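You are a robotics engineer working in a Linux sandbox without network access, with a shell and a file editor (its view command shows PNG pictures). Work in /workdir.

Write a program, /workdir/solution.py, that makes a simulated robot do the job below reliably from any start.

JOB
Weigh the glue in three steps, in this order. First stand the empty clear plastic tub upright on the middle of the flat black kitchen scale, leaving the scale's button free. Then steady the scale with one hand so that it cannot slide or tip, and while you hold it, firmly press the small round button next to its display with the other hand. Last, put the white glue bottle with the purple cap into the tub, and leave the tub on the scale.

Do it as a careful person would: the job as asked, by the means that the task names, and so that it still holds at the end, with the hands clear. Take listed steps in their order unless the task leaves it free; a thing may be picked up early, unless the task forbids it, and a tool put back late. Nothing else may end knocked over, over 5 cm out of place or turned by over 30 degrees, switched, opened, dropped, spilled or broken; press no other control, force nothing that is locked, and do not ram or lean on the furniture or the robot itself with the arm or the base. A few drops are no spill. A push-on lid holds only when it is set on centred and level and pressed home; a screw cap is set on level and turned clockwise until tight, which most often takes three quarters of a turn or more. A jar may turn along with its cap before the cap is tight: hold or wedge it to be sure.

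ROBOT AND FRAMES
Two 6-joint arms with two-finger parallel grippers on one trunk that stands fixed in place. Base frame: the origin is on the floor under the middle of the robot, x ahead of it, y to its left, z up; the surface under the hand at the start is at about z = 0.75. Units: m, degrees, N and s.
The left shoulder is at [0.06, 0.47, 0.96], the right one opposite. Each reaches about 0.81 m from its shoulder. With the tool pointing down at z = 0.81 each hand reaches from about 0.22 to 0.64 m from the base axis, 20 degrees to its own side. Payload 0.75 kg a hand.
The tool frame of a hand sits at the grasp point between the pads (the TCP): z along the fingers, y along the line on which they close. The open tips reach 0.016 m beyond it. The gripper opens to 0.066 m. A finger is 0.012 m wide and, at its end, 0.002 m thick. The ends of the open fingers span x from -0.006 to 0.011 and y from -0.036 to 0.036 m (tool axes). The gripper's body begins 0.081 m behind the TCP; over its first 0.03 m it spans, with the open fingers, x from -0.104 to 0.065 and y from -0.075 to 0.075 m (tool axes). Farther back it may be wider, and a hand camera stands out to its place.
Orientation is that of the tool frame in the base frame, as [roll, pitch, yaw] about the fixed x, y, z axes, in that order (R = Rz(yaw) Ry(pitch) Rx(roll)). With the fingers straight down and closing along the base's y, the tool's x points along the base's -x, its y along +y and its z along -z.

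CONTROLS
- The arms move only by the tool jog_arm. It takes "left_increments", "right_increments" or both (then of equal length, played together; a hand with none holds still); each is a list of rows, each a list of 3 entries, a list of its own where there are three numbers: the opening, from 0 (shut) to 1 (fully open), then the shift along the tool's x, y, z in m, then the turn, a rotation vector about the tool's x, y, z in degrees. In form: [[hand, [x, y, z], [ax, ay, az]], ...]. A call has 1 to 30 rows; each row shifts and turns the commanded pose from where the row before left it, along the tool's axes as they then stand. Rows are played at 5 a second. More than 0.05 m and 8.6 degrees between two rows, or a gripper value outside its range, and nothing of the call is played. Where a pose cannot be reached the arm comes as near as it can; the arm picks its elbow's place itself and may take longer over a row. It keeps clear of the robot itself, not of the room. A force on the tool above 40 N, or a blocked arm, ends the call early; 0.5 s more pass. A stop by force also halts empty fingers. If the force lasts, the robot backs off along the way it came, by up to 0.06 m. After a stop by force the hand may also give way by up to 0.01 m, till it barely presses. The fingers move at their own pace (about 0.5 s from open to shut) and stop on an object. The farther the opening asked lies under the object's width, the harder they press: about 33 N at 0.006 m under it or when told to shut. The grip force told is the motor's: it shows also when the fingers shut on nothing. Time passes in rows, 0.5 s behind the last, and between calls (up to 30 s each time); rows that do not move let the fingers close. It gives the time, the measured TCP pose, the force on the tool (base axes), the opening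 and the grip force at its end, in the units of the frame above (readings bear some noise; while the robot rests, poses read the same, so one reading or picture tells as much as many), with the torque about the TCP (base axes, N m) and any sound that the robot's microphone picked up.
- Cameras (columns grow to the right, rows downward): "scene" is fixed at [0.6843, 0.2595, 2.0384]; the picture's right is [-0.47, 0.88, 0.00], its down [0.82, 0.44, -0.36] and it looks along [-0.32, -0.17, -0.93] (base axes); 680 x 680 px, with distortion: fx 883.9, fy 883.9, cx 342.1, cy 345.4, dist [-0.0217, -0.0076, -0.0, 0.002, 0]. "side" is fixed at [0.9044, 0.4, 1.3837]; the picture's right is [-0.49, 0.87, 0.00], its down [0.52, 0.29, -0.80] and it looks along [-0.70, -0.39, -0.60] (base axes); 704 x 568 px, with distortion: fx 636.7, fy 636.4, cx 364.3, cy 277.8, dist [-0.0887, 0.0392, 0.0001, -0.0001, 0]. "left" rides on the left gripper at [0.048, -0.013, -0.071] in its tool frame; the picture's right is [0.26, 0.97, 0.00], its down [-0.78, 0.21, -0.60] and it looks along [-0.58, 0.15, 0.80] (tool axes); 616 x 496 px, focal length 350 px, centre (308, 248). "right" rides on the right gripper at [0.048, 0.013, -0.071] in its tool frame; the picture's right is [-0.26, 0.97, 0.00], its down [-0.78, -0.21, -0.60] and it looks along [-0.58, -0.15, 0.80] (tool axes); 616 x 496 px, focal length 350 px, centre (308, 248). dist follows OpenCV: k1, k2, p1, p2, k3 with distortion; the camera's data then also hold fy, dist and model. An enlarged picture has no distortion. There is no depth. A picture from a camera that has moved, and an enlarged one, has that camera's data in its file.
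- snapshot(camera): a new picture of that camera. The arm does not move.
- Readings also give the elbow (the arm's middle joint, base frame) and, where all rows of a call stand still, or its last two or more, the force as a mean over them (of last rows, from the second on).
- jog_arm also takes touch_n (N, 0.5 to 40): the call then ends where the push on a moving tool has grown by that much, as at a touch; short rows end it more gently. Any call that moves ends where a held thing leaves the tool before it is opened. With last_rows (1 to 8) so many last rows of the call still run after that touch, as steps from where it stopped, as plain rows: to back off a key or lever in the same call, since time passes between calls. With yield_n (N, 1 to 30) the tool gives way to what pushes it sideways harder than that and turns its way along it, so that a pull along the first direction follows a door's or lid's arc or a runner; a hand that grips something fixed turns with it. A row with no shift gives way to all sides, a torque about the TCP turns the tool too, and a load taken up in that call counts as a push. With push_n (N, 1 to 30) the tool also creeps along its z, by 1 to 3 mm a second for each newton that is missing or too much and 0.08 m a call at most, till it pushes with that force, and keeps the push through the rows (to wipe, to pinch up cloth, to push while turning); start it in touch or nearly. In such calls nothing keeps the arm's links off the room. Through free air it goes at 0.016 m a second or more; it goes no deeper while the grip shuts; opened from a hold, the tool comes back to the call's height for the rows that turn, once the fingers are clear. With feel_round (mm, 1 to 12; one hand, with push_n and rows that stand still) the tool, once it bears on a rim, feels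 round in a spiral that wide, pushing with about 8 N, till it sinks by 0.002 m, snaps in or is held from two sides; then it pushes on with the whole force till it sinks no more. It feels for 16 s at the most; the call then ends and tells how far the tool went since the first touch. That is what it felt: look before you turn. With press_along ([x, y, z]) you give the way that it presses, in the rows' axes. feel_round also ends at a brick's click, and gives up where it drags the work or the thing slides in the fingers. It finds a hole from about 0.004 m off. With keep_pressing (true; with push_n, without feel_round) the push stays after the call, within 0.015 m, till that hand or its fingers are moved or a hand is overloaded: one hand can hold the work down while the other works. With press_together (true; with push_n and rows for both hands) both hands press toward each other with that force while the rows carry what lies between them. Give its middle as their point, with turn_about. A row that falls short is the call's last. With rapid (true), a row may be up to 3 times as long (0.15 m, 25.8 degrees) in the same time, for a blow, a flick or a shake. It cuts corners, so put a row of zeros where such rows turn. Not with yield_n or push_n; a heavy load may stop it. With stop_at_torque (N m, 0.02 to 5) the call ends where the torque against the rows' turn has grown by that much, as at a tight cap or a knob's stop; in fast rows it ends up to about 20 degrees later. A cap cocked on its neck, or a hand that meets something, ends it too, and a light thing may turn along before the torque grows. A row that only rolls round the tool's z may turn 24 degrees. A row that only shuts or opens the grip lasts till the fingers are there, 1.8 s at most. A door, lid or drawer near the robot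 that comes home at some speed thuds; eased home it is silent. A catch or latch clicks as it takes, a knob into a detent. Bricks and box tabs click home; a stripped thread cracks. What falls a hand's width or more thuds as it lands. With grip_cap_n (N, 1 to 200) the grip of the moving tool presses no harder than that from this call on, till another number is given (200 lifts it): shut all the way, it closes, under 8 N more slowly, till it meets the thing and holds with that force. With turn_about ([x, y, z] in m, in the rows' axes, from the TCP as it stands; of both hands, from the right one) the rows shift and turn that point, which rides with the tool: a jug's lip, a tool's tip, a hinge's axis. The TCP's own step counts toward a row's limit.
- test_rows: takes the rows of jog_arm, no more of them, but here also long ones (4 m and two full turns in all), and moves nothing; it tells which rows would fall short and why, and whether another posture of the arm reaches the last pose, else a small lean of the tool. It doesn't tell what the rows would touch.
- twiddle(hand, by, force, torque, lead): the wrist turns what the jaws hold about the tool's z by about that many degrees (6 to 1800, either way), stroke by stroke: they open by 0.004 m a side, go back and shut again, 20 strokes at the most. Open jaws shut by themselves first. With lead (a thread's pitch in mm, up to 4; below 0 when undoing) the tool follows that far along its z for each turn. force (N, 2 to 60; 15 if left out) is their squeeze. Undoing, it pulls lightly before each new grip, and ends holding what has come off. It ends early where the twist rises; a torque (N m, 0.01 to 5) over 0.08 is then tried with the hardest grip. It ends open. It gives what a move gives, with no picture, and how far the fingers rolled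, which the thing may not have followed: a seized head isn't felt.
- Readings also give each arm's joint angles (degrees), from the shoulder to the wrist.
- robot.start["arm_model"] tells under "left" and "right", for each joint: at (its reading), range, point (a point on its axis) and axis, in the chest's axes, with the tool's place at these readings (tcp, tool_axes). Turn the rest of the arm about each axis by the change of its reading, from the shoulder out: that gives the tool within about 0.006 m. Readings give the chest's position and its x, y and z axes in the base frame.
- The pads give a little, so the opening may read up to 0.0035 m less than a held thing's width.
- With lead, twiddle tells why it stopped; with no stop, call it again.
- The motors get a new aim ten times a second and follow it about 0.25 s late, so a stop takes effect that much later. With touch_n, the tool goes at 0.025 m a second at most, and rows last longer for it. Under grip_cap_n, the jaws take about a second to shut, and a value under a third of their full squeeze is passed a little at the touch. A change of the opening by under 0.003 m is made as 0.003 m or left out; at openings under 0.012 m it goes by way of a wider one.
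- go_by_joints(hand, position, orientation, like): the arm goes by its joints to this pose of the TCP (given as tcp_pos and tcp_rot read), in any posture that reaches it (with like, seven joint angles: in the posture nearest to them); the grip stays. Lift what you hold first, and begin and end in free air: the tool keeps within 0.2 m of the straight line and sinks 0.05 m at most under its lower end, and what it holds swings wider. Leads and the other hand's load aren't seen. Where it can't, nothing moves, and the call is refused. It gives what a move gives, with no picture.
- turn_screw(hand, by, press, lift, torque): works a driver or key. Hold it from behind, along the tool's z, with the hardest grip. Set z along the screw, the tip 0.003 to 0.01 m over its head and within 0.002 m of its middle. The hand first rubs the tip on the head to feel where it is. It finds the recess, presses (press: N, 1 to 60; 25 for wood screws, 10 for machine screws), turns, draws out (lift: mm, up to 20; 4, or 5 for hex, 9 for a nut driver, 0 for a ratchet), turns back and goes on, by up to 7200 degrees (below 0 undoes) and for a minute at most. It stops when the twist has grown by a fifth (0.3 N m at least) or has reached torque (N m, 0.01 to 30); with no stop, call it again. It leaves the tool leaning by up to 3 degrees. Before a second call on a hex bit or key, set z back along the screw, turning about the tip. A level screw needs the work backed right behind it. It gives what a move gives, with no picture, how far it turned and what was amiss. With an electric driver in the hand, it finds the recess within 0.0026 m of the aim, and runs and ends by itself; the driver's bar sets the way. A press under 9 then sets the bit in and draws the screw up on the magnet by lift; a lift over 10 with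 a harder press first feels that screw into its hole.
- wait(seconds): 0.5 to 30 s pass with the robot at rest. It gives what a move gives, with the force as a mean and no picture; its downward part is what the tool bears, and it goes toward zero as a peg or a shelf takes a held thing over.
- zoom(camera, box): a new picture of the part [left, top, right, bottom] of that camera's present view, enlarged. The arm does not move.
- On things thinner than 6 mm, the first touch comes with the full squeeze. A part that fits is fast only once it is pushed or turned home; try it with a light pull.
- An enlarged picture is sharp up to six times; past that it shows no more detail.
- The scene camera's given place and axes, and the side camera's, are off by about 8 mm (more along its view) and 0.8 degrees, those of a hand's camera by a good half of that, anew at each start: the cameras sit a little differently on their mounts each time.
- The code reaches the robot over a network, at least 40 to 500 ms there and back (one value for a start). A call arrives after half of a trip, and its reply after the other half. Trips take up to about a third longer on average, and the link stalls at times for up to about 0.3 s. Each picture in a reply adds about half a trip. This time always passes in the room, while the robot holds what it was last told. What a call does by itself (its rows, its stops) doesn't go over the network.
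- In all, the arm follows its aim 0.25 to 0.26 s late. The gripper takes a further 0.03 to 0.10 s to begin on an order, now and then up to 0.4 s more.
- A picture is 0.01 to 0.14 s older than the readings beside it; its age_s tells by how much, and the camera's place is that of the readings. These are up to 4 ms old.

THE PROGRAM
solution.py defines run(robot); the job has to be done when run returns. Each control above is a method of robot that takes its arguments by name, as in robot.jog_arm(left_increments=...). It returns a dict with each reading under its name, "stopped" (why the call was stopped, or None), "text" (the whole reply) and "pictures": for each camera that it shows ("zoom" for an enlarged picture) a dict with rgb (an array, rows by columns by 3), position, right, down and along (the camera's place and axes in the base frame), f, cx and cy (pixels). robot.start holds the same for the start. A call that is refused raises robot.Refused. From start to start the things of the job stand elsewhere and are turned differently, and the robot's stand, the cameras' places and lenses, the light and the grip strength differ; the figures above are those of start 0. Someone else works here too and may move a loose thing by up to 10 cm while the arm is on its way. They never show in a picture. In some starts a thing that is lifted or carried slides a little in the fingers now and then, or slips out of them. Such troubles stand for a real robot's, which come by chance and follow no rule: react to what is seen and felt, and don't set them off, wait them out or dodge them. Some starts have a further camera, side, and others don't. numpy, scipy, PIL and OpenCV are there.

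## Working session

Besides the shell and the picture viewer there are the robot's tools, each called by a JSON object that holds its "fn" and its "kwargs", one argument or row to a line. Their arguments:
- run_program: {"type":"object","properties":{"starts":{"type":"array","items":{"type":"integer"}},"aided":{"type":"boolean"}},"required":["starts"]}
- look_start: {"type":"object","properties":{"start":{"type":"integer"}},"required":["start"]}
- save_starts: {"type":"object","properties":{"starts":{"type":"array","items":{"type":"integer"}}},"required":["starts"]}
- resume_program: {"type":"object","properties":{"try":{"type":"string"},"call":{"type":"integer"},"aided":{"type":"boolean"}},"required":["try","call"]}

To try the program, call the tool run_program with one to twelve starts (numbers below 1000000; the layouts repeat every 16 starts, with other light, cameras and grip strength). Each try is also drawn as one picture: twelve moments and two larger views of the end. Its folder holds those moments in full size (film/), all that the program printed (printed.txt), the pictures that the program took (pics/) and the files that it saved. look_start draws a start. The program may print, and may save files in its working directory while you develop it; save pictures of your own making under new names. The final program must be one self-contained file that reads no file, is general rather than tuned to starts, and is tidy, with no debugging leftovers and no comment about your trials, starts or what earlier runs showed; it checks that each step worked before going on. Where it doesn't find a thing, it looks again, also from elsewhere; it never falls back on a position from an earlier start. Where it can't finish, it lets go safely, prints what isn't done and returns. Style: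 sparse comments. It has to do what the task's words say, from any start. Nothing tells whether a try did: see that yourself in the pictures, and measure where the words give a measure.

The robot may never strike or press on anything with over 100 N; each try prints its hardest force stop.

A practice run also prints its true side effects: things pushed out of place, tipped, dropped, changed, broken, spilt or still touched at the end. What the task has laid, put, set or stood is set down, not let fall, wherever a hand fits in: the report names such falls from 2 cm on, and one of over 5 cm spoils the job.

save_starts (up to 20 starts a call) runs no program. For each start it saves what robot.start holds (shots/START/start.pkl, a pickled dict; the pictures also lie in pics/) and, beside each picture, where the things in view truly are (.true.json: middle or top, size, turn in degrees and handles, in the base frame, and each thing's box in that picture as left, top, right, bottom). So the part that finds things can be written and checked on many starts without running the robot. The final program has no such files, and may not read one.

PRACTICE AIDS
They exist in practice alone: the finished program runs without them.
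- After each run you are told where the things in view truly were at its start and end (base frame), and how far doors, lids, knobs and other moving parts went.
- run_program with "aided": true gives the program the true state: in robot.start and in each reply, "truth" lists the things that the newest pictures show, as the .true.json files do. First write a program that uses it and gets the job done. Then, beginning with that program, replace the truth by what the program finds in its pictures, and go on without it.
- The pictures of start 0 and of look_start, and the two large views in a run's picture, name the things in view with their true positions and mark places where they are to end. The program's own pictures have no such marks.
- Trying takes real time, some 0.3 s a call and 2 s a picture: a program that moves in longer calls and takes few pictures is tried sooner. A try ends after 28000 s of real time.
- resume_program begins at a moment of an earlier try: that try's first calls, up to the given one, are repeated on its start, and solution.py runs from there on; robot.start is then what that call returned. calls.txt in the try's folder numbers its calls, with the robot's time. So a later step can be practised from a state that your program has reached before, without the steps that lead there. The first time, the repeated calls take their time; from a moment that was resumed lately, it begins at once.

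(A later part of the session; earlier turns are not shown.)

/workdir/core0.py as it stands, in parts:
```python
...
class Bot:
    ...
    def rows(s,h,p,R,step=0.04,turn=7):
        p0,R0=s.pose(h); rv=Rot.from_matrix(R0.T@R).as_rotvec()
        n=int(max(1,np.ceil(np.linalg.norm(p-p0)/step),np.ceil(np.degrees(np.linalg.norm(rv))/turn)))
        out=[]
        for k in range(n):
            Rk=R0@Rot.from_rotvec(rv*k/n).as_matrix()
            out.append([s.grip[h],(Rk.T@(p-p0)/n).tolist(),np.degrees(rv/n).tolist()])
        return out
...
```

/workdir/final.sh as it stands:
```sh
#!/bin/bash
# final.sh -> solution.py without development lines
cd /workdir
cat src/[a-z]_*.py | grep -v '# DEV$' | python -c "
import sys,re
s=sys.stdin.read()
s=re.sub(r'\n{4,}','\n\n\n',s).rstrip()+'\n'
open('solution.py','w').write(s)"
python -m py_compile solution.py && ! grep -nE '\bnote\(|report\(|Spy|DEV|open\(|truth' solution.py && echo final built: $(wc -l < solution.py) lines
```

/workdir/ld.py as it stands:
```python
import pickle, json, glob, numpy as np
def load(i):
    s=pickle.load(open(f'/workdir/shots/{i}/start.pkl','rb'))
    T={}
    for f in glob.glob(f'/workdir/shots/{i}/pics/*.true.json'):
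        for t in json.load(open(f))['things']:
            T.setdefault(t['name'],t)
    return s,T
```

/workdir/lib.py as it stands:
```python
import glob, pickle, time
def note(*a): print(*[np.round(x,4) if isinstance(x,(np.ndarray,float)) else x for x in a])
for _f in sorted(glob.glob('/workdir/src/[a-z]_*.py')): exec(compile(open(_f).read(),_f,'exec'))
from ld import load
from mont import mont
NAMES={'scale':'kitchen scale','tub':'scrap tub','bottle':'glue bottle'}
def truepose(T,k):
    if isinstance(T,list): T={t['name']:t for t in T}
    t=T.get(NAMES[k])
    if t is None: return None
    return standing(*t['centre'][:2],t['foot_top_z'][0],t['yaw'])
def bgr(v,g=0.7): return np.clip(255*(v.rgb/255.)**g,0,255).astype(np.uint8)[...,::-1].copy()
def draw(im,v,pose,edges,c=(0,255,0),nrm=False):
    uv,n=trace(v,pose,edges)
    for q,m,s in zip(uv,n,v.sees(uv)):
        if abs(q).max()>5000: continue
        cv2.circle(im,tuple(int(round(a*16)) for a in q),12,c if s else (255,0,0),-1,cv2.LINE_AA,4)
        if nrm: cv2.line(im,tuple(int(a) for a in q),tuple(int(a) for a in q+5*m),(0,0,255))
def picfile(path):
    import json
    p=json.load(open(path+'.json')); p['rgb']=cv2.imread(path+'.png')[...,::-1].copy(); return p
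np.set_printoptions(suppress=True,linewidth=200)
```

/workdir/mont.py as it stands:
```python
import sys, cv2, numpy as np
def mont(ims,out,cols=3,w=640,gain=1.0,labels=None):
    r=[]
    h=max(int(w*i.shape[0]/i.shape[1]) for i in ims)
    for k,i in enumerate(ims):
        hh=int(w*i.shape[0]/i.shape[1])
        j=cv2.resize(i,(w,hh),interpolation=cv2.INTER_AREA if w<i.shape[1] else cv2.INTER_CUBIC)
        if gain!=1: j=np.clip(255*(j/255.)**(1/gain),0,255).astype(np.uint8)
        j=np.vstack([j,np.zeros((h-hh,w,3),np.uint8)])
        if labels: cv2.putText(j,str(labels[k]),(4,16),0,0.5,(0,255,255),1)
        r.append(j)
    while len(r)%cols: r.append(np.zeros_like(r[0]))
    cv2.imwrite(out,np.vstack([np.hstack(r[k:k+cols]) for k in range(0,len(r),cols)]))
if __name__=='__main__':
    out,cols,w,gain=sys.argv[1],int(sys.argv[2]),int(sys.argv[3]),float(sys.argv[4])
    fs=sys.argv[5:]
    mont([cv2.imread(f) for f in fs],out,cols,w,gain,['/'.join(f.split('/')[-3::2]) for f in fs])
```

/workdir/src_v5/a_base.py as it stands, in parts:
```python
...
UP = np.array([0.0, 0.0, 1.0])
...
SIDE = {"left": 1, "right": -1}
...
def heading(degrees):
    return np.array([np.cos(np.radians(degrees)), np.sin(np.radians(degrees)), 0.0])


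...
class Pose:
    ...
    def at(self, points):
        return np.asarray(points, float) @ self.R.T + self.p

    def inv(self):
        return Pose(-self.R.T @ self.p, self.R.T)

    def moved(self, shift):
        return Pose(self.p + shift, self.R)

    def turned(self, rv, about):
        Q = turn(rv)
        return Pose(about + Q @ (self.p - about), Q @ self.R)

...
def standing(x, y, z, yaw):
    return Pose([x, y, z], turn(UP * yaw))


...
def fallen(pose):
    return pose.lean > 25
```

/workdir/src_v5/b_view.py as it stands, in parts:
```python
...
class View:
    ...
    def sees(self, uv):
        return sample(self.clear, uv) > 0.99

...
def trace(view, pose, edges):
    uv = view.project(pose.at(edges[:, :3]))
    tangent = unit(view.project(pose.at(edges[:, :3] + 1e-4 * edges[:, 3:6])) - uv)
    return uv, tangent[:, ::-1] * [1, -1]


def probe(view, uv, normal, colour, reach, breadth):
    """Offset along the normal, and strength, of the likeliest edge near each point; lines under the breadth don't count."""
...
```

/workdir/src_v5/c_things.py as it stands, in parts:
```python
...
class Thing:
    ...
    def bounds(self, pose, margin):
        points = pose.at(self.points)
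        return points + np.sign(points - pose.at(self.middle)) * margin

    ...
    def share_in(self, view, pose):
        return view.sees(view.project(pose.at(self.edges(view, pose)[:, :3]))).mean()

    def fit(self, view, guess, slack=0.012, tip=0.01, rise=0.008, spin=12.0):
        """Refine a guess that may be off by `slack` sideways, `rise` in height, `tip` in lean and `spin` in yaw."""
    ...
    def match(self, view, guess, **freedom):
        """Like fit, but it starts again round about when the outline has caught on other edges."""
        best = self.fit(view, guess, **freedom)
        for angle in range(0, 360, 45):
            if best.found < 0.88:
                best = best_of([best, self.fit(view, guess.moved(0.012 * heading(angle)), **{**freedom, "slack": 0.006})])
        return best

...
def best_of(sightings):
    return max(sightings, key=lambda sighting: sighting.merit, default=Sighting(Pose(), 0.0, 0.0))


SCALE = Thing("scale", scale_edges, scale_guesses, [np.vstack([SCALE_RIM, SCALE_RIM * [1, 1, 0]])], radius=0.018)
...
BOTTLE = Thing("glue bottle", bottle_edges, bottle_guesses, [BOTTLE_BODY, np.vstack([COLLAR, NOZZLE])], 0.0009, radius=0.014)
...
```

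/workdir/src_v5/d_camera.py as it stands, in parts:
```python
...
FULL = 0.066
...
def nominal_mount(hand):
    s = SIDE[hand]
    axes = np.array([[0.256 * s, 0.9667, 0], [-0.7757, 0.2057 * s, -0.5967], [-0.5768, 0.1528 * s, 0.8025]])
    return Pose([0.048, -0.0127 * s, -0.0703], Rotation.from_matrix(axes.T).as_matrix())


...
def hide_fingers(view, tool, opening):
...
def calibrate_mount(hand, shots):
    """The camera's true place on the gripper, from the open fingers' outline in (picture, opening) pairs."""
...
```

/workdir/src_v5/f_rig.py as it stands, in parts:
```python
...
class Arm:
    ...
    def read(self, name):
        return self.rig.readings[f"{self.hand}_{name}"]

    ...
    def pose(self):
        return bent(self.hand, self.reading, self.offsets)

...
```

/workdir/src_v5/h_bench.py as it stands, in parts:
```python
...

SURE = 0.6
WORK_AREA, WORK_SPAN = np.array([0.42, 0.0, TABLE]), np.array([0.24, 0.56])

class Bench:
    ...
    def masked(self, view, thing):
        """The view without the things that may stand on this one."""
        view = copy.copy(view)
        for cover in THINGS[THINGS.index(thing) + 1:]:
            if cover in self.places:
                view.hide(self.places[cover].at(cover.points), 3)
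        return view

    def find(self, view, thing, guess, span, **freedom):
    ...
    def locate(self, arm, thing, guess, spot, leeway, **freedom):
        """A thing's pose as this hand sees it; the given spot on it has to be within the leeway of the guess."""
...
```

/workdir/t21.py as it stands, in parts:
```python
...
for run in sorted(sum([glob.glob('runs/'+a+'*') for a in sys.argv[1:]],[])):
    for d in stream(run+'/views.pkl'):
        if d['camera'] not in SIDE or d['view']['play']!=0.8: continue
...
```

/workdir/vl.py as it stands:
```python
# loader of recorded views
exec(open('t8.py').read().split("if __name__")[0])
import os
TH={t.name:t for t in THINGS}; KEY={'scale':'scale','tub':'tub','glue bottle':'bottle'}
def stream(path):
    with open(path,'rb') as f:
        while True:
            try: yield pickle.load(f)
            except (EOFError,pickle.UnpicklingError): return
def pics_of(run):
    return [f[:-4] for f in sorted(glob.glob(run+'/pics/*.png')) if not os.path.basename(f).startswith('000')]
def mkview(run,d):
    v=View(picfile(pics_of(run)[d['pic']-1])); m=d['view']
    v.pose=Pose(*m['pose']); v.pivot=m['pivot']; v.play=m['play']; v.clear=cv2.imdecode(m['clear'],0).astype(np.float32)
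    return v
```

```bash
cd /workdir && cat > t31.py <<'E'
exec(open('vl.py').read())
import sys
def report(*a): pass
B=Bench(None); rows=[]
runs=sorted(sum([glob.glob('runs/'+a+'*') for a in sys.argv[1:]],[]))
for run in runs:
    if not os.path.exists(run+'/views.pkl'): continue
    for d in stream(run+'/views.pkl'):
        if d['freedom'].get('slack')!=0.004: continue
        T=[t for t in d['truth'] if t['name']==NAMES[KEY[d['thing']]]]
        if not T: continue
        th=TH[d['thing']]; g=Pose(*d['guess']); v=mkview(run,d)
        a=th.fit(v,g,slack=.004); b=B.find(v,th,g,.017,slack=.004)
        err=lambda p:1000*np.linalg.norm((p.at(th.middle)-T[0]['centre'])[:2])
        rows.append((run[5:],d['n'],d['thing'],err(g),a.found,err(a.pose),b.found,err(b.pose),1000*np.linalg.norm(a.pose.at(th.middle)-b.pose.at(th.middle))))
for n in ('tub','glue bottle'):
    a=np.array([r[3:] for r in rows if r[2]==n])
    print(n,len(a)); print(np.percentile(a,[0,10,50,90,100],axis=0).round(2))
for r in rows:
    if r[-1]>2.5 or r[3]>15: print(r[:3],np.round(r[3:],2))
E
python t31.py 024 025 026 027
```

```text
tub 36
[[ 1.08  0.    1.28  0.    0.41  0.  ]
 [ 1.64  0.69  1.69  0.71  1.8   0.  ]
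 [ 2.42  0.86  2.62  0.88  3.41  0.  ]
 [ 4.63  0.97  4.56  0.97  8.59  9.03]
 [ 6.41  0.98  7.08  1.   13.17 12.66]]
glue bottle 46
[[0.14 0.62 0.88 0.62 0.88 0.  ]
 [1.   0.67 1.17 0.68 1.22 0.  ]
 [2.59 0.76 2.77 0.76 2.73 0.  ]
 [3.81 0.85 3.78 0.86 3.77 1.18]
 [7.27 0.93 7.26 0.93 7.22 3.99]]
('024_start31', 50, 'tub') [4.79 0.78 4.55 0.78 0.41 4.38]
('024_start34', 50, 'tub') [1.08 0.76 1.28 0.8  3.25 3.04]
('024_start35', 50, 'tub') [ 1.76  0.    1.76  1.   12.76 11.97]
('025_start36', 48, 'tub') [2.99 0.73 2.6  0.74 6.85 4.88]
('025_start37', 36, 'tub') [4.07 0.7  3.27 0.71 4.03 6.72]
('025_start41', 36, 'tub') [ 1.86  0.71  2.04  0.8   8.83 10.96]
('025_start41', 114, 'glue bottle') [3.07 0.79 1.95 0.8  2.71 3.99]
('025_start42', 34, 'tub') [ 1.88  0.67  2.48  0.68 13.17 12.66]
('026_start46', 123, 'glue bottle') [2.2  0.76 1.79 0.78 1.74 3.62]
('026_start47', 50, 'tub') [ 2.1   0.82  2.54  0.83 11.18 10.87]
('026_start50', 34, 'tub') [1.87 0.85 1.63 0.88 7.4  7.07]
('027_start68', 34, 'tub') [3.64 0.82 3.21 0.86 8.34 7.2 ]
```

```bash
cd /workdir && cat > t32.py <<'E'
exec(open('vl.py').read())
import sys
def report(*a): pass
B=Bench(None); rows=[]
runs=sorted(sum([glob.glob('runs/'+a+'*') for a in sys.argv[1:]],[]))
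first=True
for run in runs:
    if not os.path.exists(run+'/views.pkl'): continue
    prev=None
    for d in stream(run+'/views.pkl'):
        if first: print(d.keys(), d['freedom']); first=False
        p,prev=prev,d
        if p is None or p['freedom'].get('tip')!=2 or d['camera']!=p['camera'] or d['thing']!=p['thing'] or d['freedom'].get('tip')==2: continue
        T=[t for t in d['truth'] if t['name']==NAMES[KEY[d['thing']]]]
        if not T: continue
        th=TH[d['thing']]; g=Pose(*d['guess']); v=mkview(run,d)
        a=th.fit(v,g,slack=.004); c=th.fit(v,g,slack=.006); b=B.find(v,th,g,.017)
        err=lambda p:1000*np.linalg.norm((p.at(th.middle)-T[0]['centre'])[:2])
        rows.append((run[5:],d['n'],d['thing'],err(g),a.found,err(a.pose),c.found,err(c.pose),b.found,err(b.pose),1000*np.linalg.norm(a.pose.at(th.middle)-b.pose.at(th.middle))))
for n in ('tub','glue bottle'):
    a=np.array([r[3:] for r in rows if r[2]==n and r[3]<15])
    print(n,len(a)); print(np.percentile(a,[0,10,50,90,100],axis=0).round(2))
for r in rows:
    if r[-1]>2.5 or r[3]>15: print(r[:3],np.round(r[3:],2))
E
python t32.py 024 025 026 027
```

```text
dict_keys(['n', 'pic', 'camera', 'thing', 'guess', 'got', 'freedom', 'truth', 'view']) {'rise': 0.02}
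tub 39
[[ 0.73  0.78  0.94  0.78  0.93  0.77  1.08  0.01]
 [ 1.41  0.87  1.47  0.88  1.51  0.88  1.55  0.02]
 [ 2.54  0.96  2.26  0.95  2.36  0.96  2.28  0.16]
 [ 4.05  0.98  4.06  0.98  4.05  0.98  4.6   0.58]
 [ 5.55  0.99  4.96  0.99  4.96  0.99  6.41 10.64]]
glue bottle 46
[[0.14 0.69 0.55 0.69 0.67 0.69 0.14 0.01]
 [1.37 0.75 1.04 0.74 1.25 0.76 1.   0.01]
 [3.03 0.8  2.63 0.8  2.65 0.81 2.59 0.21]
 [5.54 0.88 4.11 0.89 4.04 0.89 3.81 0.58]
 [8.05 0.93 7.28 0.93 7.27 0.93 7.27 1.02]]
('024_start28', 32, 'tub') [67.18  0.06 66.8   0.07 66.52  0.19 63.    6.09]
('024_start28', 48, 'tub') [ 3.5   0.86  4.13  0.85  4.21  0.88  6.41 10.64]
('024_start31', 32, 'tub') [59.95  0.01 59.79  0.   59.95  0.24 53.43  8.28]
('024_start33', 34, 'tub') [65.82  0.03 65.11  0.03 65.24  0.43 64.68 15.55]
('024_start34', 32, 'tub') [81.77  0.09 81.2   0.09 80.38  0.18 66.28 15.62]
('025_start36', 32, 'tub') [72.32  0.01 72.04  0.   72.2   0.39 76.52 19.11]
('026_start45', 32, 'tub') [61.85  0.14 61.69  0.17 64.5   0.49 43.63 19.71]
('026_start47', 32, 'tub') [69.59  0.02 69.84  0.13 71.17  0.44 61.28 11.13]
('027_start52', 32, 'tub') [97.56  0.06 97.42  0.04 98.32  0.6  96.49 14.55]
('027_start63', 48, 'tub') [69.31  0.07 69.49  0.08 71.42  0.34 59.84 10.16]
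('027_start78', 32, 'tub') [91.36  0.05 91.35  0.05 91.34  0.05 92.1  22.48]
```

```bash
cd /workdir && cat > t33.py <<'E'
exec(open('vl.py').read())
import sys
def report(*a): pass
B=Bench(None); rows=[]
runs=sorted(sum([glob.glob('runs/'+a+'*') for a in sys.argv[1:]],[]))
for run in runs:
    if not os.path.exists(run+'/views.pkl'): continue
    prev=None; k=0
    for d in stream(run+'/views.pkl'):
        p,prev=prev,d
        k=k+1 if p is not None and d['camera']==p['camera'] and d['thing']==p['thing'] else 0
        if not k or d['camera'] not in SIDE or d['view']['play']>3: continue
        th=TH[d['thing']]; g=Pose(*d['guess'])
        if not (th is SCALE and d['n']>55 or th is BOTTLE and fallen(g) and not d['freedom'].get('tip')): continue
        T=[t for t in d['truth'] if t['name']==NAMES[KEY[d['thing']]]]
        if not T: continue
        try: v=mkview(run,d)
        except Exception: continue
        if th is SCALE and np.linalg.norm(v.pose.p-g.p)>.2: continue
        a=th.fit(v,g,slack=.005); b=B.find(v,th,g,.017)
        err=lambda p:1000*np.linalg.norm((p.at(th.middle)-T[0]['centre'])[:2])
        rows.append((run[5:],d['n'],d['thing'],err(g),a.found,err(a.pose),b.found,err(b.pose),1000*np.linalg.norm(a.pose.at(th.middle)-b.pose.at(th.middle))))
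for n in ('scale','glue bottle'):
    a=np.array([r[3:] for r in rows if r[2]==n])
    if len(a): print(n,len(a)); print(np.percentile(a,[0,10,50,90,100],axis=0).round(2))
for r in rows:
    if r[-1]>2 or r[2]!='scale': print(r[:3],np.round(r[3:],2))
E
python t33.py 02; grep -n "locate" src/*.py; grep -n -A16 "def locate" src/*.py
```

```text
src/h_bench.py:88:    def locate(self, arm, thing, guess, spot, leeway, **freedom):
src/i_job.py:134:        place = self.bench.locate(arm, thing, place, tool.p, 0.03, tip=2)
src/i_job.py:136:        place = self.bench.locate(arm, thing, place, tool.p, 0.012)
src/i_job.py:138:        place = self.bench.locate(arm, thing, place, tool.p, 0.012, slack=0.004)
src/i_job.py:262:        scale = self.bench.locate(arm, SCALE, scale, spot, 0.025)
src/i_job.py:264:        scale = self.bench.locate(arm, SCALE, scale, spot, 0.012)
src/h_bench.py:88:    def locate(self, arm, thing, guess, spot, leeway, **freedom):
src/h_bench.py-89-        """A thing's pose as this hand sees it; the given spot on it has to be within the leeway of the guess."""
src/h_bench.py-90-        view = self.rig.view(arm.hand, thing.bounds(guess, leeway + 0.005))
src/h_bench.py-91-        if thing.share_in(view, guess) < 0.15:
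src/h_bench.py-92-            return guess
src/h_bench.py-93-        sighting = self.find(view, thing, guess, leeway + 0.005, **freedom)
src/h_bench.py-94-        pose = sighting.pose
src/h_bench.py-95-        if thing is not SCALE and abs((guess.inv() @ pose).yaw) > 90:
src/h_bench.py-96-            pose = pose @ standing(0, 0, 0, 180)
src/h_bench.py-97-        if sighting.found < 0.55 or sighting.seen < 0.1 or np.linalg.norm(pose.at(spot) - guess.at(spot)) > leeway:
src/h_bench.py-98-            raise Trouble(f"the {thing.name} is not where it was")
src/h_bench.py-99-        return pose
src/h_bench.py-100-
src/h_bench.py-101-    def see_load(self, view, arm, thing):
src/h_bench.py-102-        """Find how the load hangs now: it may have slid or swung. The less of it shows, the less its distance is trusted."""
src/h_bench.py-103-        place = arm.pose @ arm.held
src/h_bench.py-104-        slid = [place.moved(-drop * UP) for drop in np.arange(0.015, 0.1, 0.015)]Traceback (most recent call last):
  File "/workdir/t33.py", line 20, in <module>
    a=th.fit(v,g,slack=.005); b=B.find(v,th,g,.017)
                                ~~~~~~^^^^^^^^^^^^^
  File "/workdir/src/h_bench.py", line 35, in find
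    sighting = best_of([sighting, thing.search(view, near, span, **freedom)])
                                  ~~~~~~~~~~~~^^^^^^^^^^^^^^^^^^^^^^^^^^^^^
  File "/workdir/src/c_things.py", line 122, in search
    return best_of(self.fit(view, guess, **freedom) for guess in self.guesses(view, near, np.ones(2) * span))
                                                                 ~~~~~~~~~~~~^^^^^^^^^^^^^^^^^^^^^^^^^^^^^^^
  File "/workdir/src/c_things.py", line 70, in bottle_guesses
    for (area, uv), axes in itertools.product(cap_spots(view)[:4], attitudes):
                                              ~~~~~~~~~^^^^^^
  File "/workdir/src/c_things.py", line 50, in cap_spots
    mask = ((b - g > 0.28) & (b - r > -0.12) & (r - g > 0.1) & (view.clear > 0)).astype(np.uint8)
            ~~~~~~~~~~~~~~~~~~~~~~~~~~~~~~~~~~~~~~~~~~~~~~~~~^~~~~~~~~~~~~~~~~~
ValueError: operands could not be broadcast together with shapes (680,680) (496,616) 
```

```bash
cd /workdir && sed -i 's/        if th is SCALE and np.linalg/        if v.clear.shape!=v.rgb.shape[:2]: continue\n&/' t33.py && python t33.py 021 022 023 024 025 026 027
```

```text
scale 58
[[ 0.73  0.88  0.54  0.88  0.54  0.  ]
 [ 1.4   0.89  1.08  0.89  1.08  0.  ]
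 [ 3.66  0.92  3.71  0.92  3.71  0.01]
 [ 5.98  0.96  5.85  0.96  5.84  0.09]
 [10.33  1.   10.59  1.   10.59  0.14]]
glue bottle 12
[[0.18 0.62 0.55 0.63 0.59 0.01]
 [0.63 0.67 0.73 0.68 0.76 0.01]
 [2.59 0.9  1.86 0.9  1.83 0.06]
 [4.1  0.92 3.48 0.92 3.48 0.21]
 [6.85 0.97 3.93 0.97 3.99 2.36]]
('022_start25', 137, 'glue bottle') [1.01 0.92 0.55 0.92 0.59 0.04]
('022_start25', 139, 'glue bottle') [0.59 0.8  1.29 0.8  1.29 0.01]
('022_start28', 133, 'glue bottle') [3.17 0.91 2.37 0.91 2.35 0.11]
('022_start28', 135, 'glue bottle') [2.35 0.91 2.53 0.91 2.54 0.02]
('022_start28', 161, 'glue bottle') [3.48 0.97 3.55 0.97 3.55 0.01]
('022_start28', 163, 'glue bottle') [3.55 0.9  3.93 0.9  3.99 0.08]
('022_start29', 154, 'glue bottle') [1.13 0.66 1.35 0.66 1.31 0.16]
('022_start29', 167, 'glue bottle') [4.16 0.62 1.14 0.63 1.11 0.21]
('022_start29', 184, 'glue bottle') [0.18 0.9  0.7  0.89 0.72 0.08]
('022_start29', 186, 'glue bottle') [6.85 0.82 1.02 0.87 1.16 2.36]
('022_start31', 117, 'glue bottle') [2.09 0.89 2.82 0.89 2.83 0.01]
('022_start31', 119, 'glue bottle') [2.83 0.92 2.76 0.91 2.77 0.02]
```

```bash
cd /workdir && python - <<'E'
import re
p='src/h_bench.py'; s=open(p).read()
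old=s[s.index("    def locate("):s.index("        pose = sighting.pose\n        if thing is not SCALE and abs")]
new='''    def locate(self, arm, thing, guess, spot, leeway=CLOSE, **freedom):
        """A thing's pose as this hand sees it; the given spot on it has to be within the leeway of the guess."""
        view = self.rig.view(arm.hand, thing.bounds(guess, leeway + 0.005))
        if thing.share_in(view, guess) < 0.15:
            return guess
        if leeway > CLOSE:
            sighting = self.find(view, thing, guess, leeway + 0.005, **freedom)
        else:
            sighting = thing.fit(self.masked(view, thing), guess, slack=0.005)
'''
keep=[l for l in old.splitlines() if l.endswith('# DEV')]
print(keep)
s=s.replace(old,new).replace("SURE = 0.6\n","SURE, CLOSE = 0.6, 0.012\n")
open(p,'w').write(s)
p='src/i_job.py'; s=open(p).read()
s=s.replace("tool.p, 0.012, slack=0.004)","tool.p)").replace("tool.p, 0.012)","tool.p)").replace("spot, 0.012)","spot)")
open(p,'w').write(s)
E
diff -r src src_v5; ls runs/029_start112/film; python - <<'E'
import glob,cv2,numpy as np,json
from mont import mont
ims=[];lab=[]
for n in range(112,124):
    fs=sorted(glob.glob(f'/workdir/runs/029_start{n}/pics/*_zoom.png'))
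    ims.append(cv2.imread(fs[-1])); lab.append(n)
mont(ims,'/workdir/m1.png',4,380,1.5,lab)
E
```

```text
[]
diff -r src/h_bench.py src_v5/h_bench.py
3c3
< SURE, CLOSE = 0.6, 0.012
---
> SURE = 0.6
88c88
<     def locate(self, arm, thing, guess, spot, leeway=CLOSE, **freedom):
---
>     def locate(self, arm, thing, guess, spot, leeway, **freedom):
93,96c93
<         if leeway > CLOSE:
<             sighting = self.find(view, thing, guess, leeway + 0.005, **freedom)
<         else:
<             sighting = thing.fit(self.masked(view, thing), guess, slack=0.005)
---
>         sighting = self.find(view, thing, guess, leeway + 0.005, **freedom)
diff -r src/i_job.py src_v5/i_job.py
136c136
<         place = self.bench.locate(arm, thing, place, tool.p)
---
>         place = self.bench.locate(arm, thing, place, tool.p, 0.012)
138c138
<         place = self.bench.locate(arm, thing, place, tool.p)
---
>         place = self.bench.locate(arm, thing, place, tool.p, 0.012, slack=0.004)
264c264
<         scale = self.bench.locate(arm, SCALE, scale, spot)
---
>         scale = self.bench.locate(arm, SCALE, scale, spot, 0.012)
00_0s.png
01_17s.png
02_35s.png
03_54s.png
04_75s.png
05_92s.png
06_108s.png
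07_134s.png
08_156s.png
09_193s.png
10_222s.png
11_243s.png
```

View /workdir/runs/029_start112/film.png

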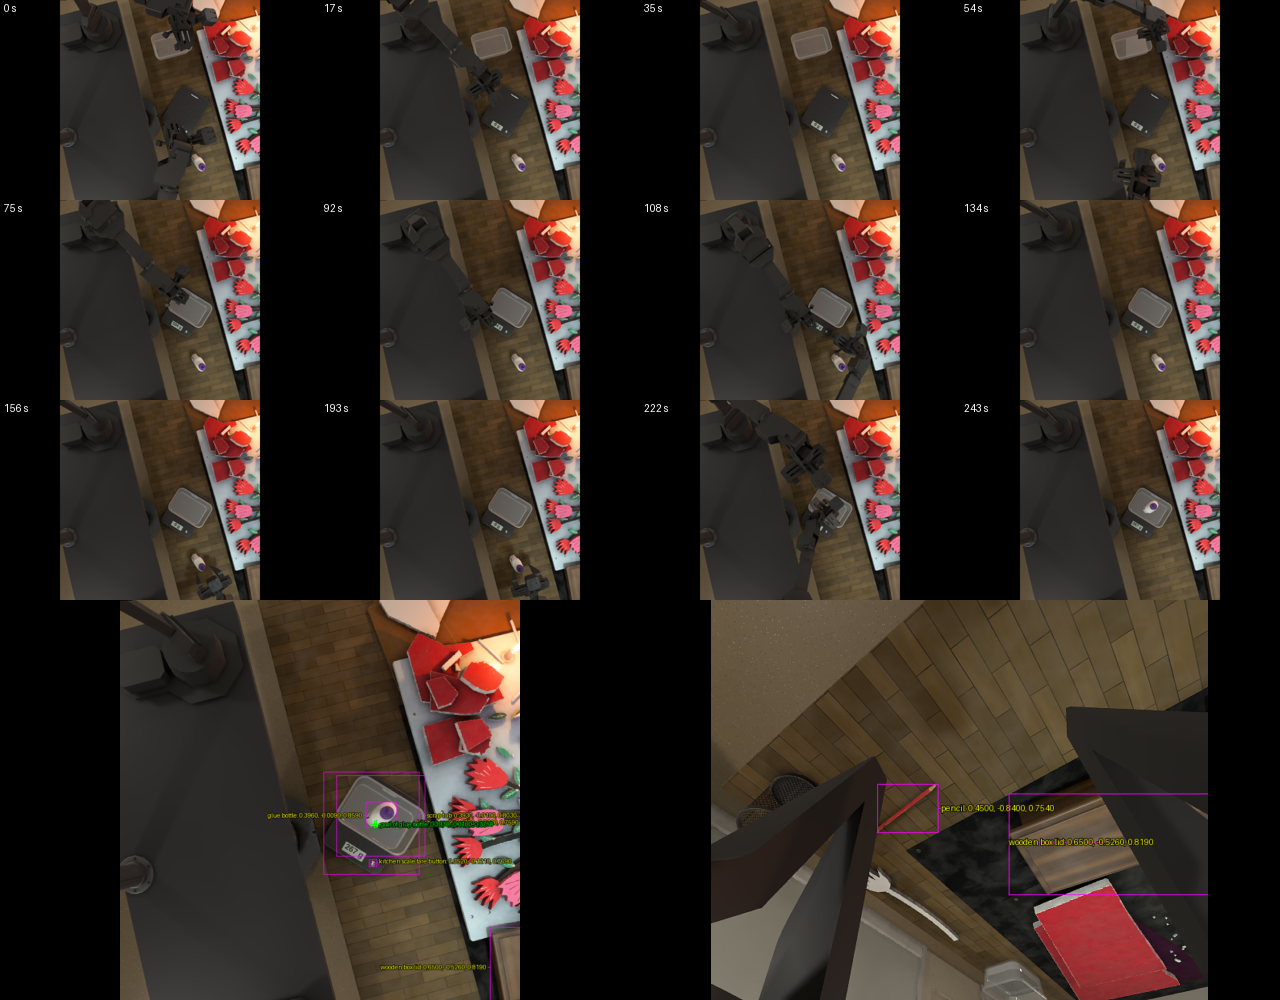

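View /workdir/m1.png

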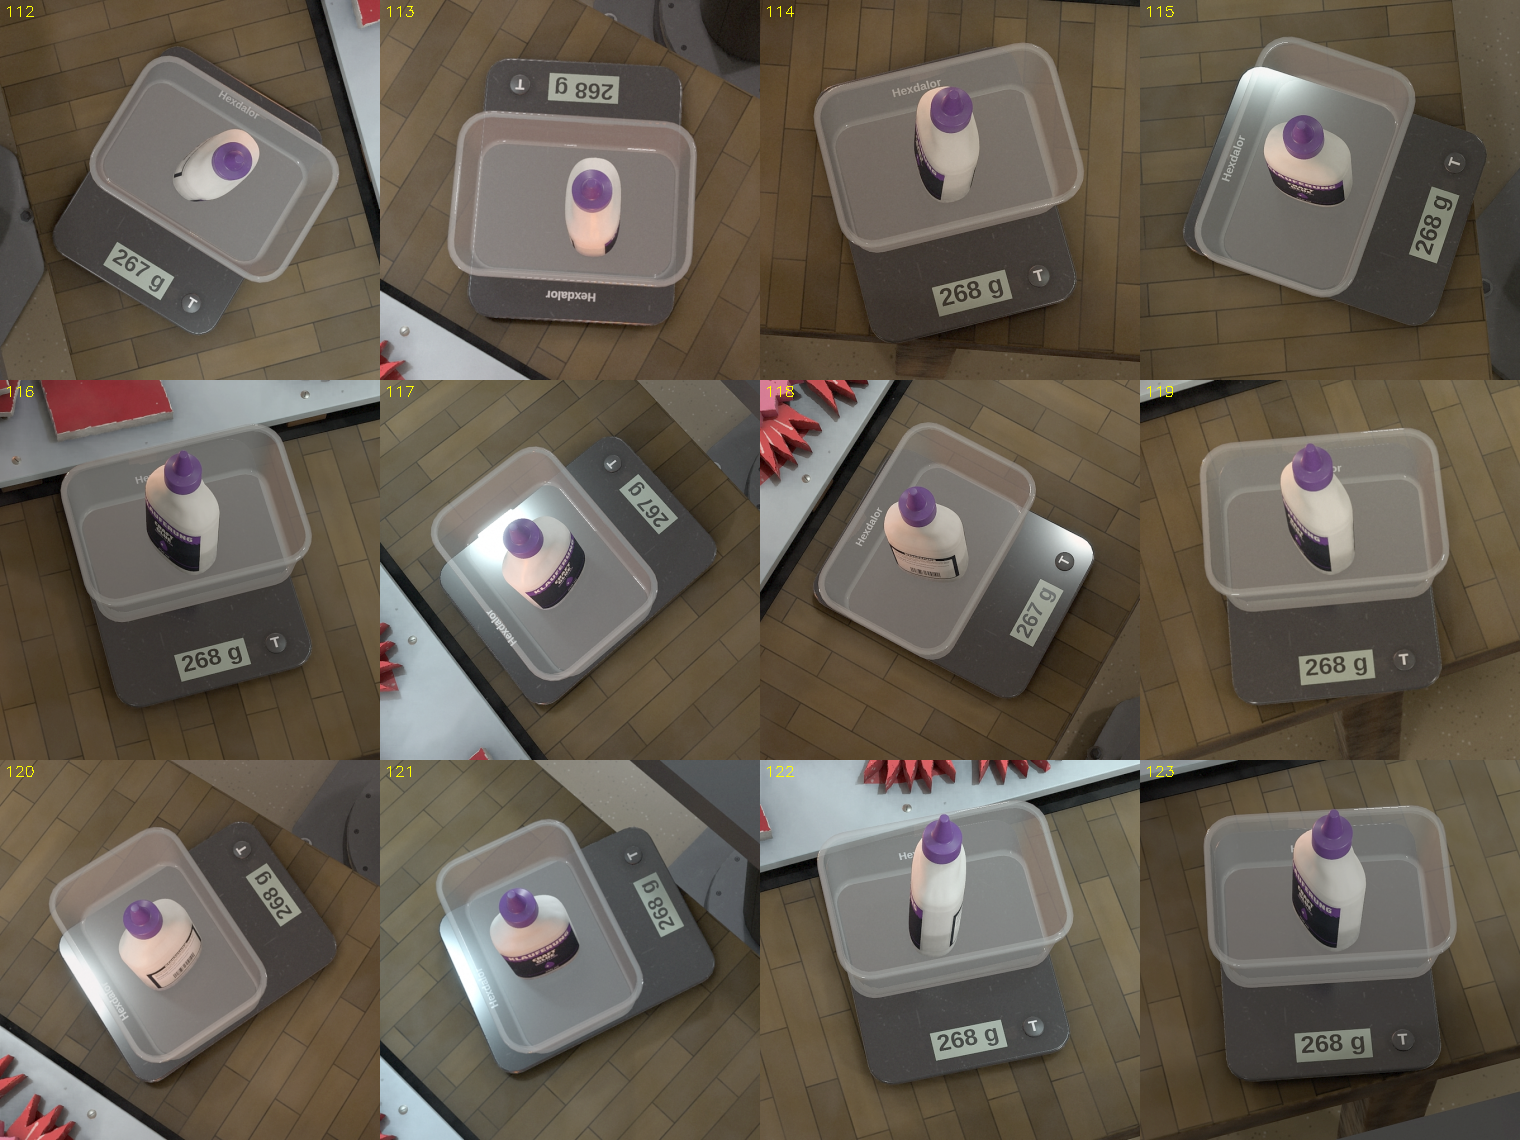

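```bash
cd /workdir && ls runs/029_start112/pics/*.png | xargs -n1 basename | tail -36 | tr '\n' ' '; echo; sed -n 84,135p runs/029_start112/calls.txt | tr '\n' ';'
```

```text
052_zoom.png 064_scene.png 065_zoom.png 066_zoom.png 067_zoom.png 073_left.png 076_left.png 086_right.png 088_right.png 105_scene.png 106_zoom.png 107_zoom.png 108_zoom.png 112_right.png 114_right.png 116_right.png 121_scene.png 122_zoom.png 123_zoom.png 124_zoom.png 128_right.png 130_right.png 132_right.png 145_scene.png 146_zoom.png 147_zoom.png 148_zoom.png 151_right.png 154_right.png 156_right.png 161_zoom.png 166_zoom.png 175_scene.png 176_zoom.png 177_zoom.png 178_zoom.png 
84 134.5 s jog_arm;85 136.7 s jog_arm;86 136.8 s snapshot;87 137.1 s zoom;88 137.3 s zoom;89 137.6 s zoom;90 142.8 s jog_arm;91 147.4 s jog_arm;92 147.6 s snapshot;93 149.2 s jog_arm;94 149.3 s snapshot;95 151.1 s jog_arm;96 151.2 s snapshot;97 155.1 s jog_arm;98 156.3 s jog_arm;99 162.1 s jog_arm;100 162.2 s snapshot;101 162.4 s zoom;102 162.7 s zoom;103 162.9 s zoom;104 168.0 s jog_arm;105 172.4 s jog_arm;106 172.5 s snapshot;107 174.3 s jog_arm;108 174.4 s snapshot;109 176.3 s jog_arm;110 176.4 s snapshot;111 178.1 s jog_arm;112 179.1 s jog_arm;113 180.3 s jog_arm;114 182.5 s jog_arm;115 185.8 s jog_arm;116 188.4 s jog_arm;117 191.0 s jog_arm;118 193.1 s jog_arm;119 194.3 s jog_arm;120 198.4 s jog_arm;121 198.6 s snapshot;122 198.8 s zoom;123 199.3 s zoom;124 199.5 s zoom;125 204.5 s jog_arm;126 208.8 s jog_arm;127 208.9 s snapshot;128 210.4 s jog_arm;129 210.5 s snapshot;130 212.2 s jog_arm;131 212.4 s snapshot;132 214.2 s jog_arm;133 216.1 s jog_arm;134 218.3 s jog_arm;135 220.6 s jog_arm;
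```

```bash
cd /workdir && cat > t34.py <<'E'
import json, cv2, numpy as np, sys, glob
exec(open('lib.py').read())
P='runs/029_start112/pics/'
def pic(n): return picfile(P+n)
second=sorted(glob.glob(P+'00[1-9]_right.png'))[0].split('/')[-1][:-4]
mount=calibrate_mount('right',[(pic('000_right'),.0659),(pic(second),.0659)])
def view(n,op=FULL):
    v=View(pic(n)); tool=v.pose@nominal_mount('right').inv()
    v.pose,v.pivot,v.play=tool@mount,tool.p,0.8
    hide_fingers(v,tool,op); return v,tool
ims=[]; B=Bench(None)
for seq in (('112_right','114_right','116_right'),('128_right','130_right','132_right'),('151_right','154_right','156_right')):
    g=standing(.367,-.275,.75,103)
    for k,n in enumerate(seq):
        v,tool=view(n)
        if k==0: s=best_of(BOTTLE.match(v,g.turned(t,tool.p),tip=4) for t in [0*UP]+[4*heading(a) for a in range(0,360,60)]); w=s
        else: s=BOTTLE.fit(v,g,slack=.005); w=B.find(v,BOTTLE,g,.017,slack=.004)
        print(n,'fit',round(s.found,2),round(s.seen,2),(s.pose.p-g.p).round(4),'find',round(w.found,2),round(w.seen,2),(w.pose.p-g.p).round(4))
        g=s.pose
        e=BOTTLE.edges(v,g); uv,nm=trace(v,g,e); sn=v.sees(uv); off,st=probe(v,uv[sn],nm[sn],e[sn,6:],6,8)
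        im=bgr(v)
        for p,o,t in zip(uv[sn],off,st):
            ok=np.clip((t-.04)/.1,0,1)*np.exp(-(o/3)**2)
            cv2.circle(im,tuple(int(x) for x in p),2,(0,int(255*ok),int(255*(1-ok))),-1)
        ims.append(im)
mont(ims[:6],'m0.png',3,520)
E
python t34.py
```

```text
mount (np.float64(0.87), [-3, 4, 0]) (np.float64(0.87), [-3, 4, 0]) (np.float64(0.63), [-1, -3, 14]) (np.float64(0.67), [-7, 1, 9]) (np.float64(0.61), [-5, 6, -5]) (np.float64(0.6), [-2, -3, 20]) (np.float64(0.59), [-2, 3, 2]) (np.float64(0.58), [-6, 7, -7])
112_right fit 0.87 0.86 [ 0.     -0.0032 -0.003 ] find 0.87 0.86 [ 0.     -0.0032 -0.003 ]Traceback (most recent call last):
  File "/workdir/t34.py", line 17, in <module>
    else: s=BOTTLE.fit(v,g,slack=.005); w=B.find(v,BOTTLE,g,.017,slack=.004)
                                          ~~~~~~^^^^^^^^^^^^^^^^^^^^^^^^^^^^
  File "/workdir/src/h_bench.py", line 39, in find
    report(self, thing, sighting, view, guess, freedom)  # DEV
    ^^^^^^
NameError: name 'report' is not defined. Did you mean: 'repr'?
```

View /workdir/m0.png

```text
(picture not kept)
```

```bash
cd /workdir && sed -i "s/^P='runs/def report(*a): pass\nP='runs/" t34.py && python t34.py | tail -9
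```

```text
112_right fit 0.87 0.86 [ 0.     -0.0032 -0.003 ] find 0.87 0.86 [ 0.     -0.0032 -0.003 ]
114_right fit 0.8 0.79 [-0.0015 -0.0011  0.0004] find 0.81 0.79 [-0.0015 -0.0011  0.0004]
116_right fit 0.7 0.47 [-0.0005  0.0001  0.0001] find 0.72 0.47 [-0.0001 -0.0001  0.0001]
128_right fit 0.86 0.86 [-0.0004 -0.0037 -0.0031] find 0.86 0.86 [-0.0004 -0.0037 -0.0031]
130_right fit 0.78 0.79 [-0.0019  0.0014  0.0009] find 0.8 0.78 [-0.002   0.0006  0.0009]
132_right fit 0.72 0.43 [ 0.0002 -0.0001  0.    ] find 0.71 0.43 [ 0.0004 -0.0002  0.    ]
151_right fit 0.86 0.84 [-0.0131 -0.0055 -0.0028] find 0.86 0.84 [-0.0131 -0.0055 -0.0028]
154_right fit 0.81 0.79 [-0.0005 -0.0018  0.    ] find 0.82 0.79 [-0.0004 -0.0021 -0.    ]
156_right fit 0.72 0.47 [-0.0002 -0.0006 -0.0004] find 0.73 0.47 [-0.0001 -0.0006 -0.0005]
```

View /workdir/m0.png

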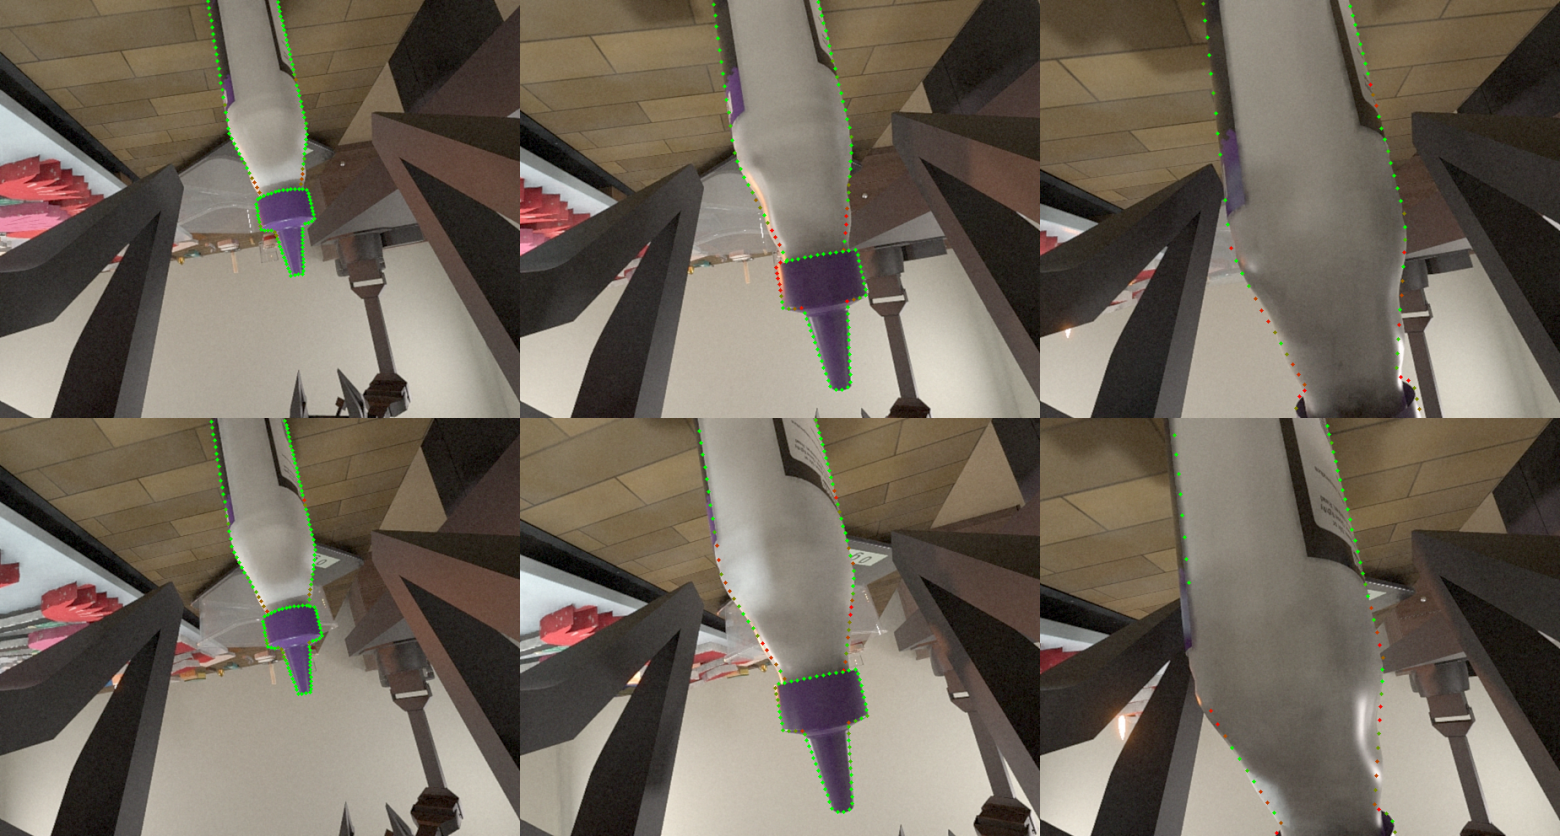

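```bash
cd /workdir && cat >> t34.py <<'E'
rng=np.random.default_rng(1)
g=standing(.367,-.275,.75,103)
v,tool=view('112_right'); g=BOTTLE.match(v,g,tip=4).pose
v,tool=view('114_right'); g=BOTTLE.match(v,g).pose
bad=[0,0]; lo=1
for i in range(40):
    v,tool=view('116_right'); sh=rng.normal(0,.003,3); v.pose=v.pose.moved(sh); v.pivot=v.pivot+sh
    h=g.moved(sh+rng.normal(0,.0015,3)).turned(rng.normal(0,1,3),tool.p+sh)
    for k,s in enumerate((BOTTLE.fit(v,h,slack=.005),B.find(v,BOTTLE,h,.017,slack=.004))):
        d=np.linalg.norm(s.pose.at(.078*UP)-h.at(.078*UP))
        if k==0: lo=min(lo,s.found)
        if s.found<.55 or d>.012: bad[k]+=1; print('fit find'.split()[k],round(s.found,2),round(s.seen,2),round(d,4),round(s.pose.lean))
print('rejected fit/find',bad,lo)
E
python t34.py | tail -n +11
```

```text
find 0.62 0.51 0.013 1
rejected fit/find [0, 1] 0.6591501713841406
```

```bash
cd /workdir && ./final.sh && python unused.py && cp -r src src_v6 && cp solution.py final_v6.py
```

```text
final built: 1404 lines
unused ['_', '__init__', '__matmul__', 'run']
undefined []
tub_grips {'place'}
long lines []
```

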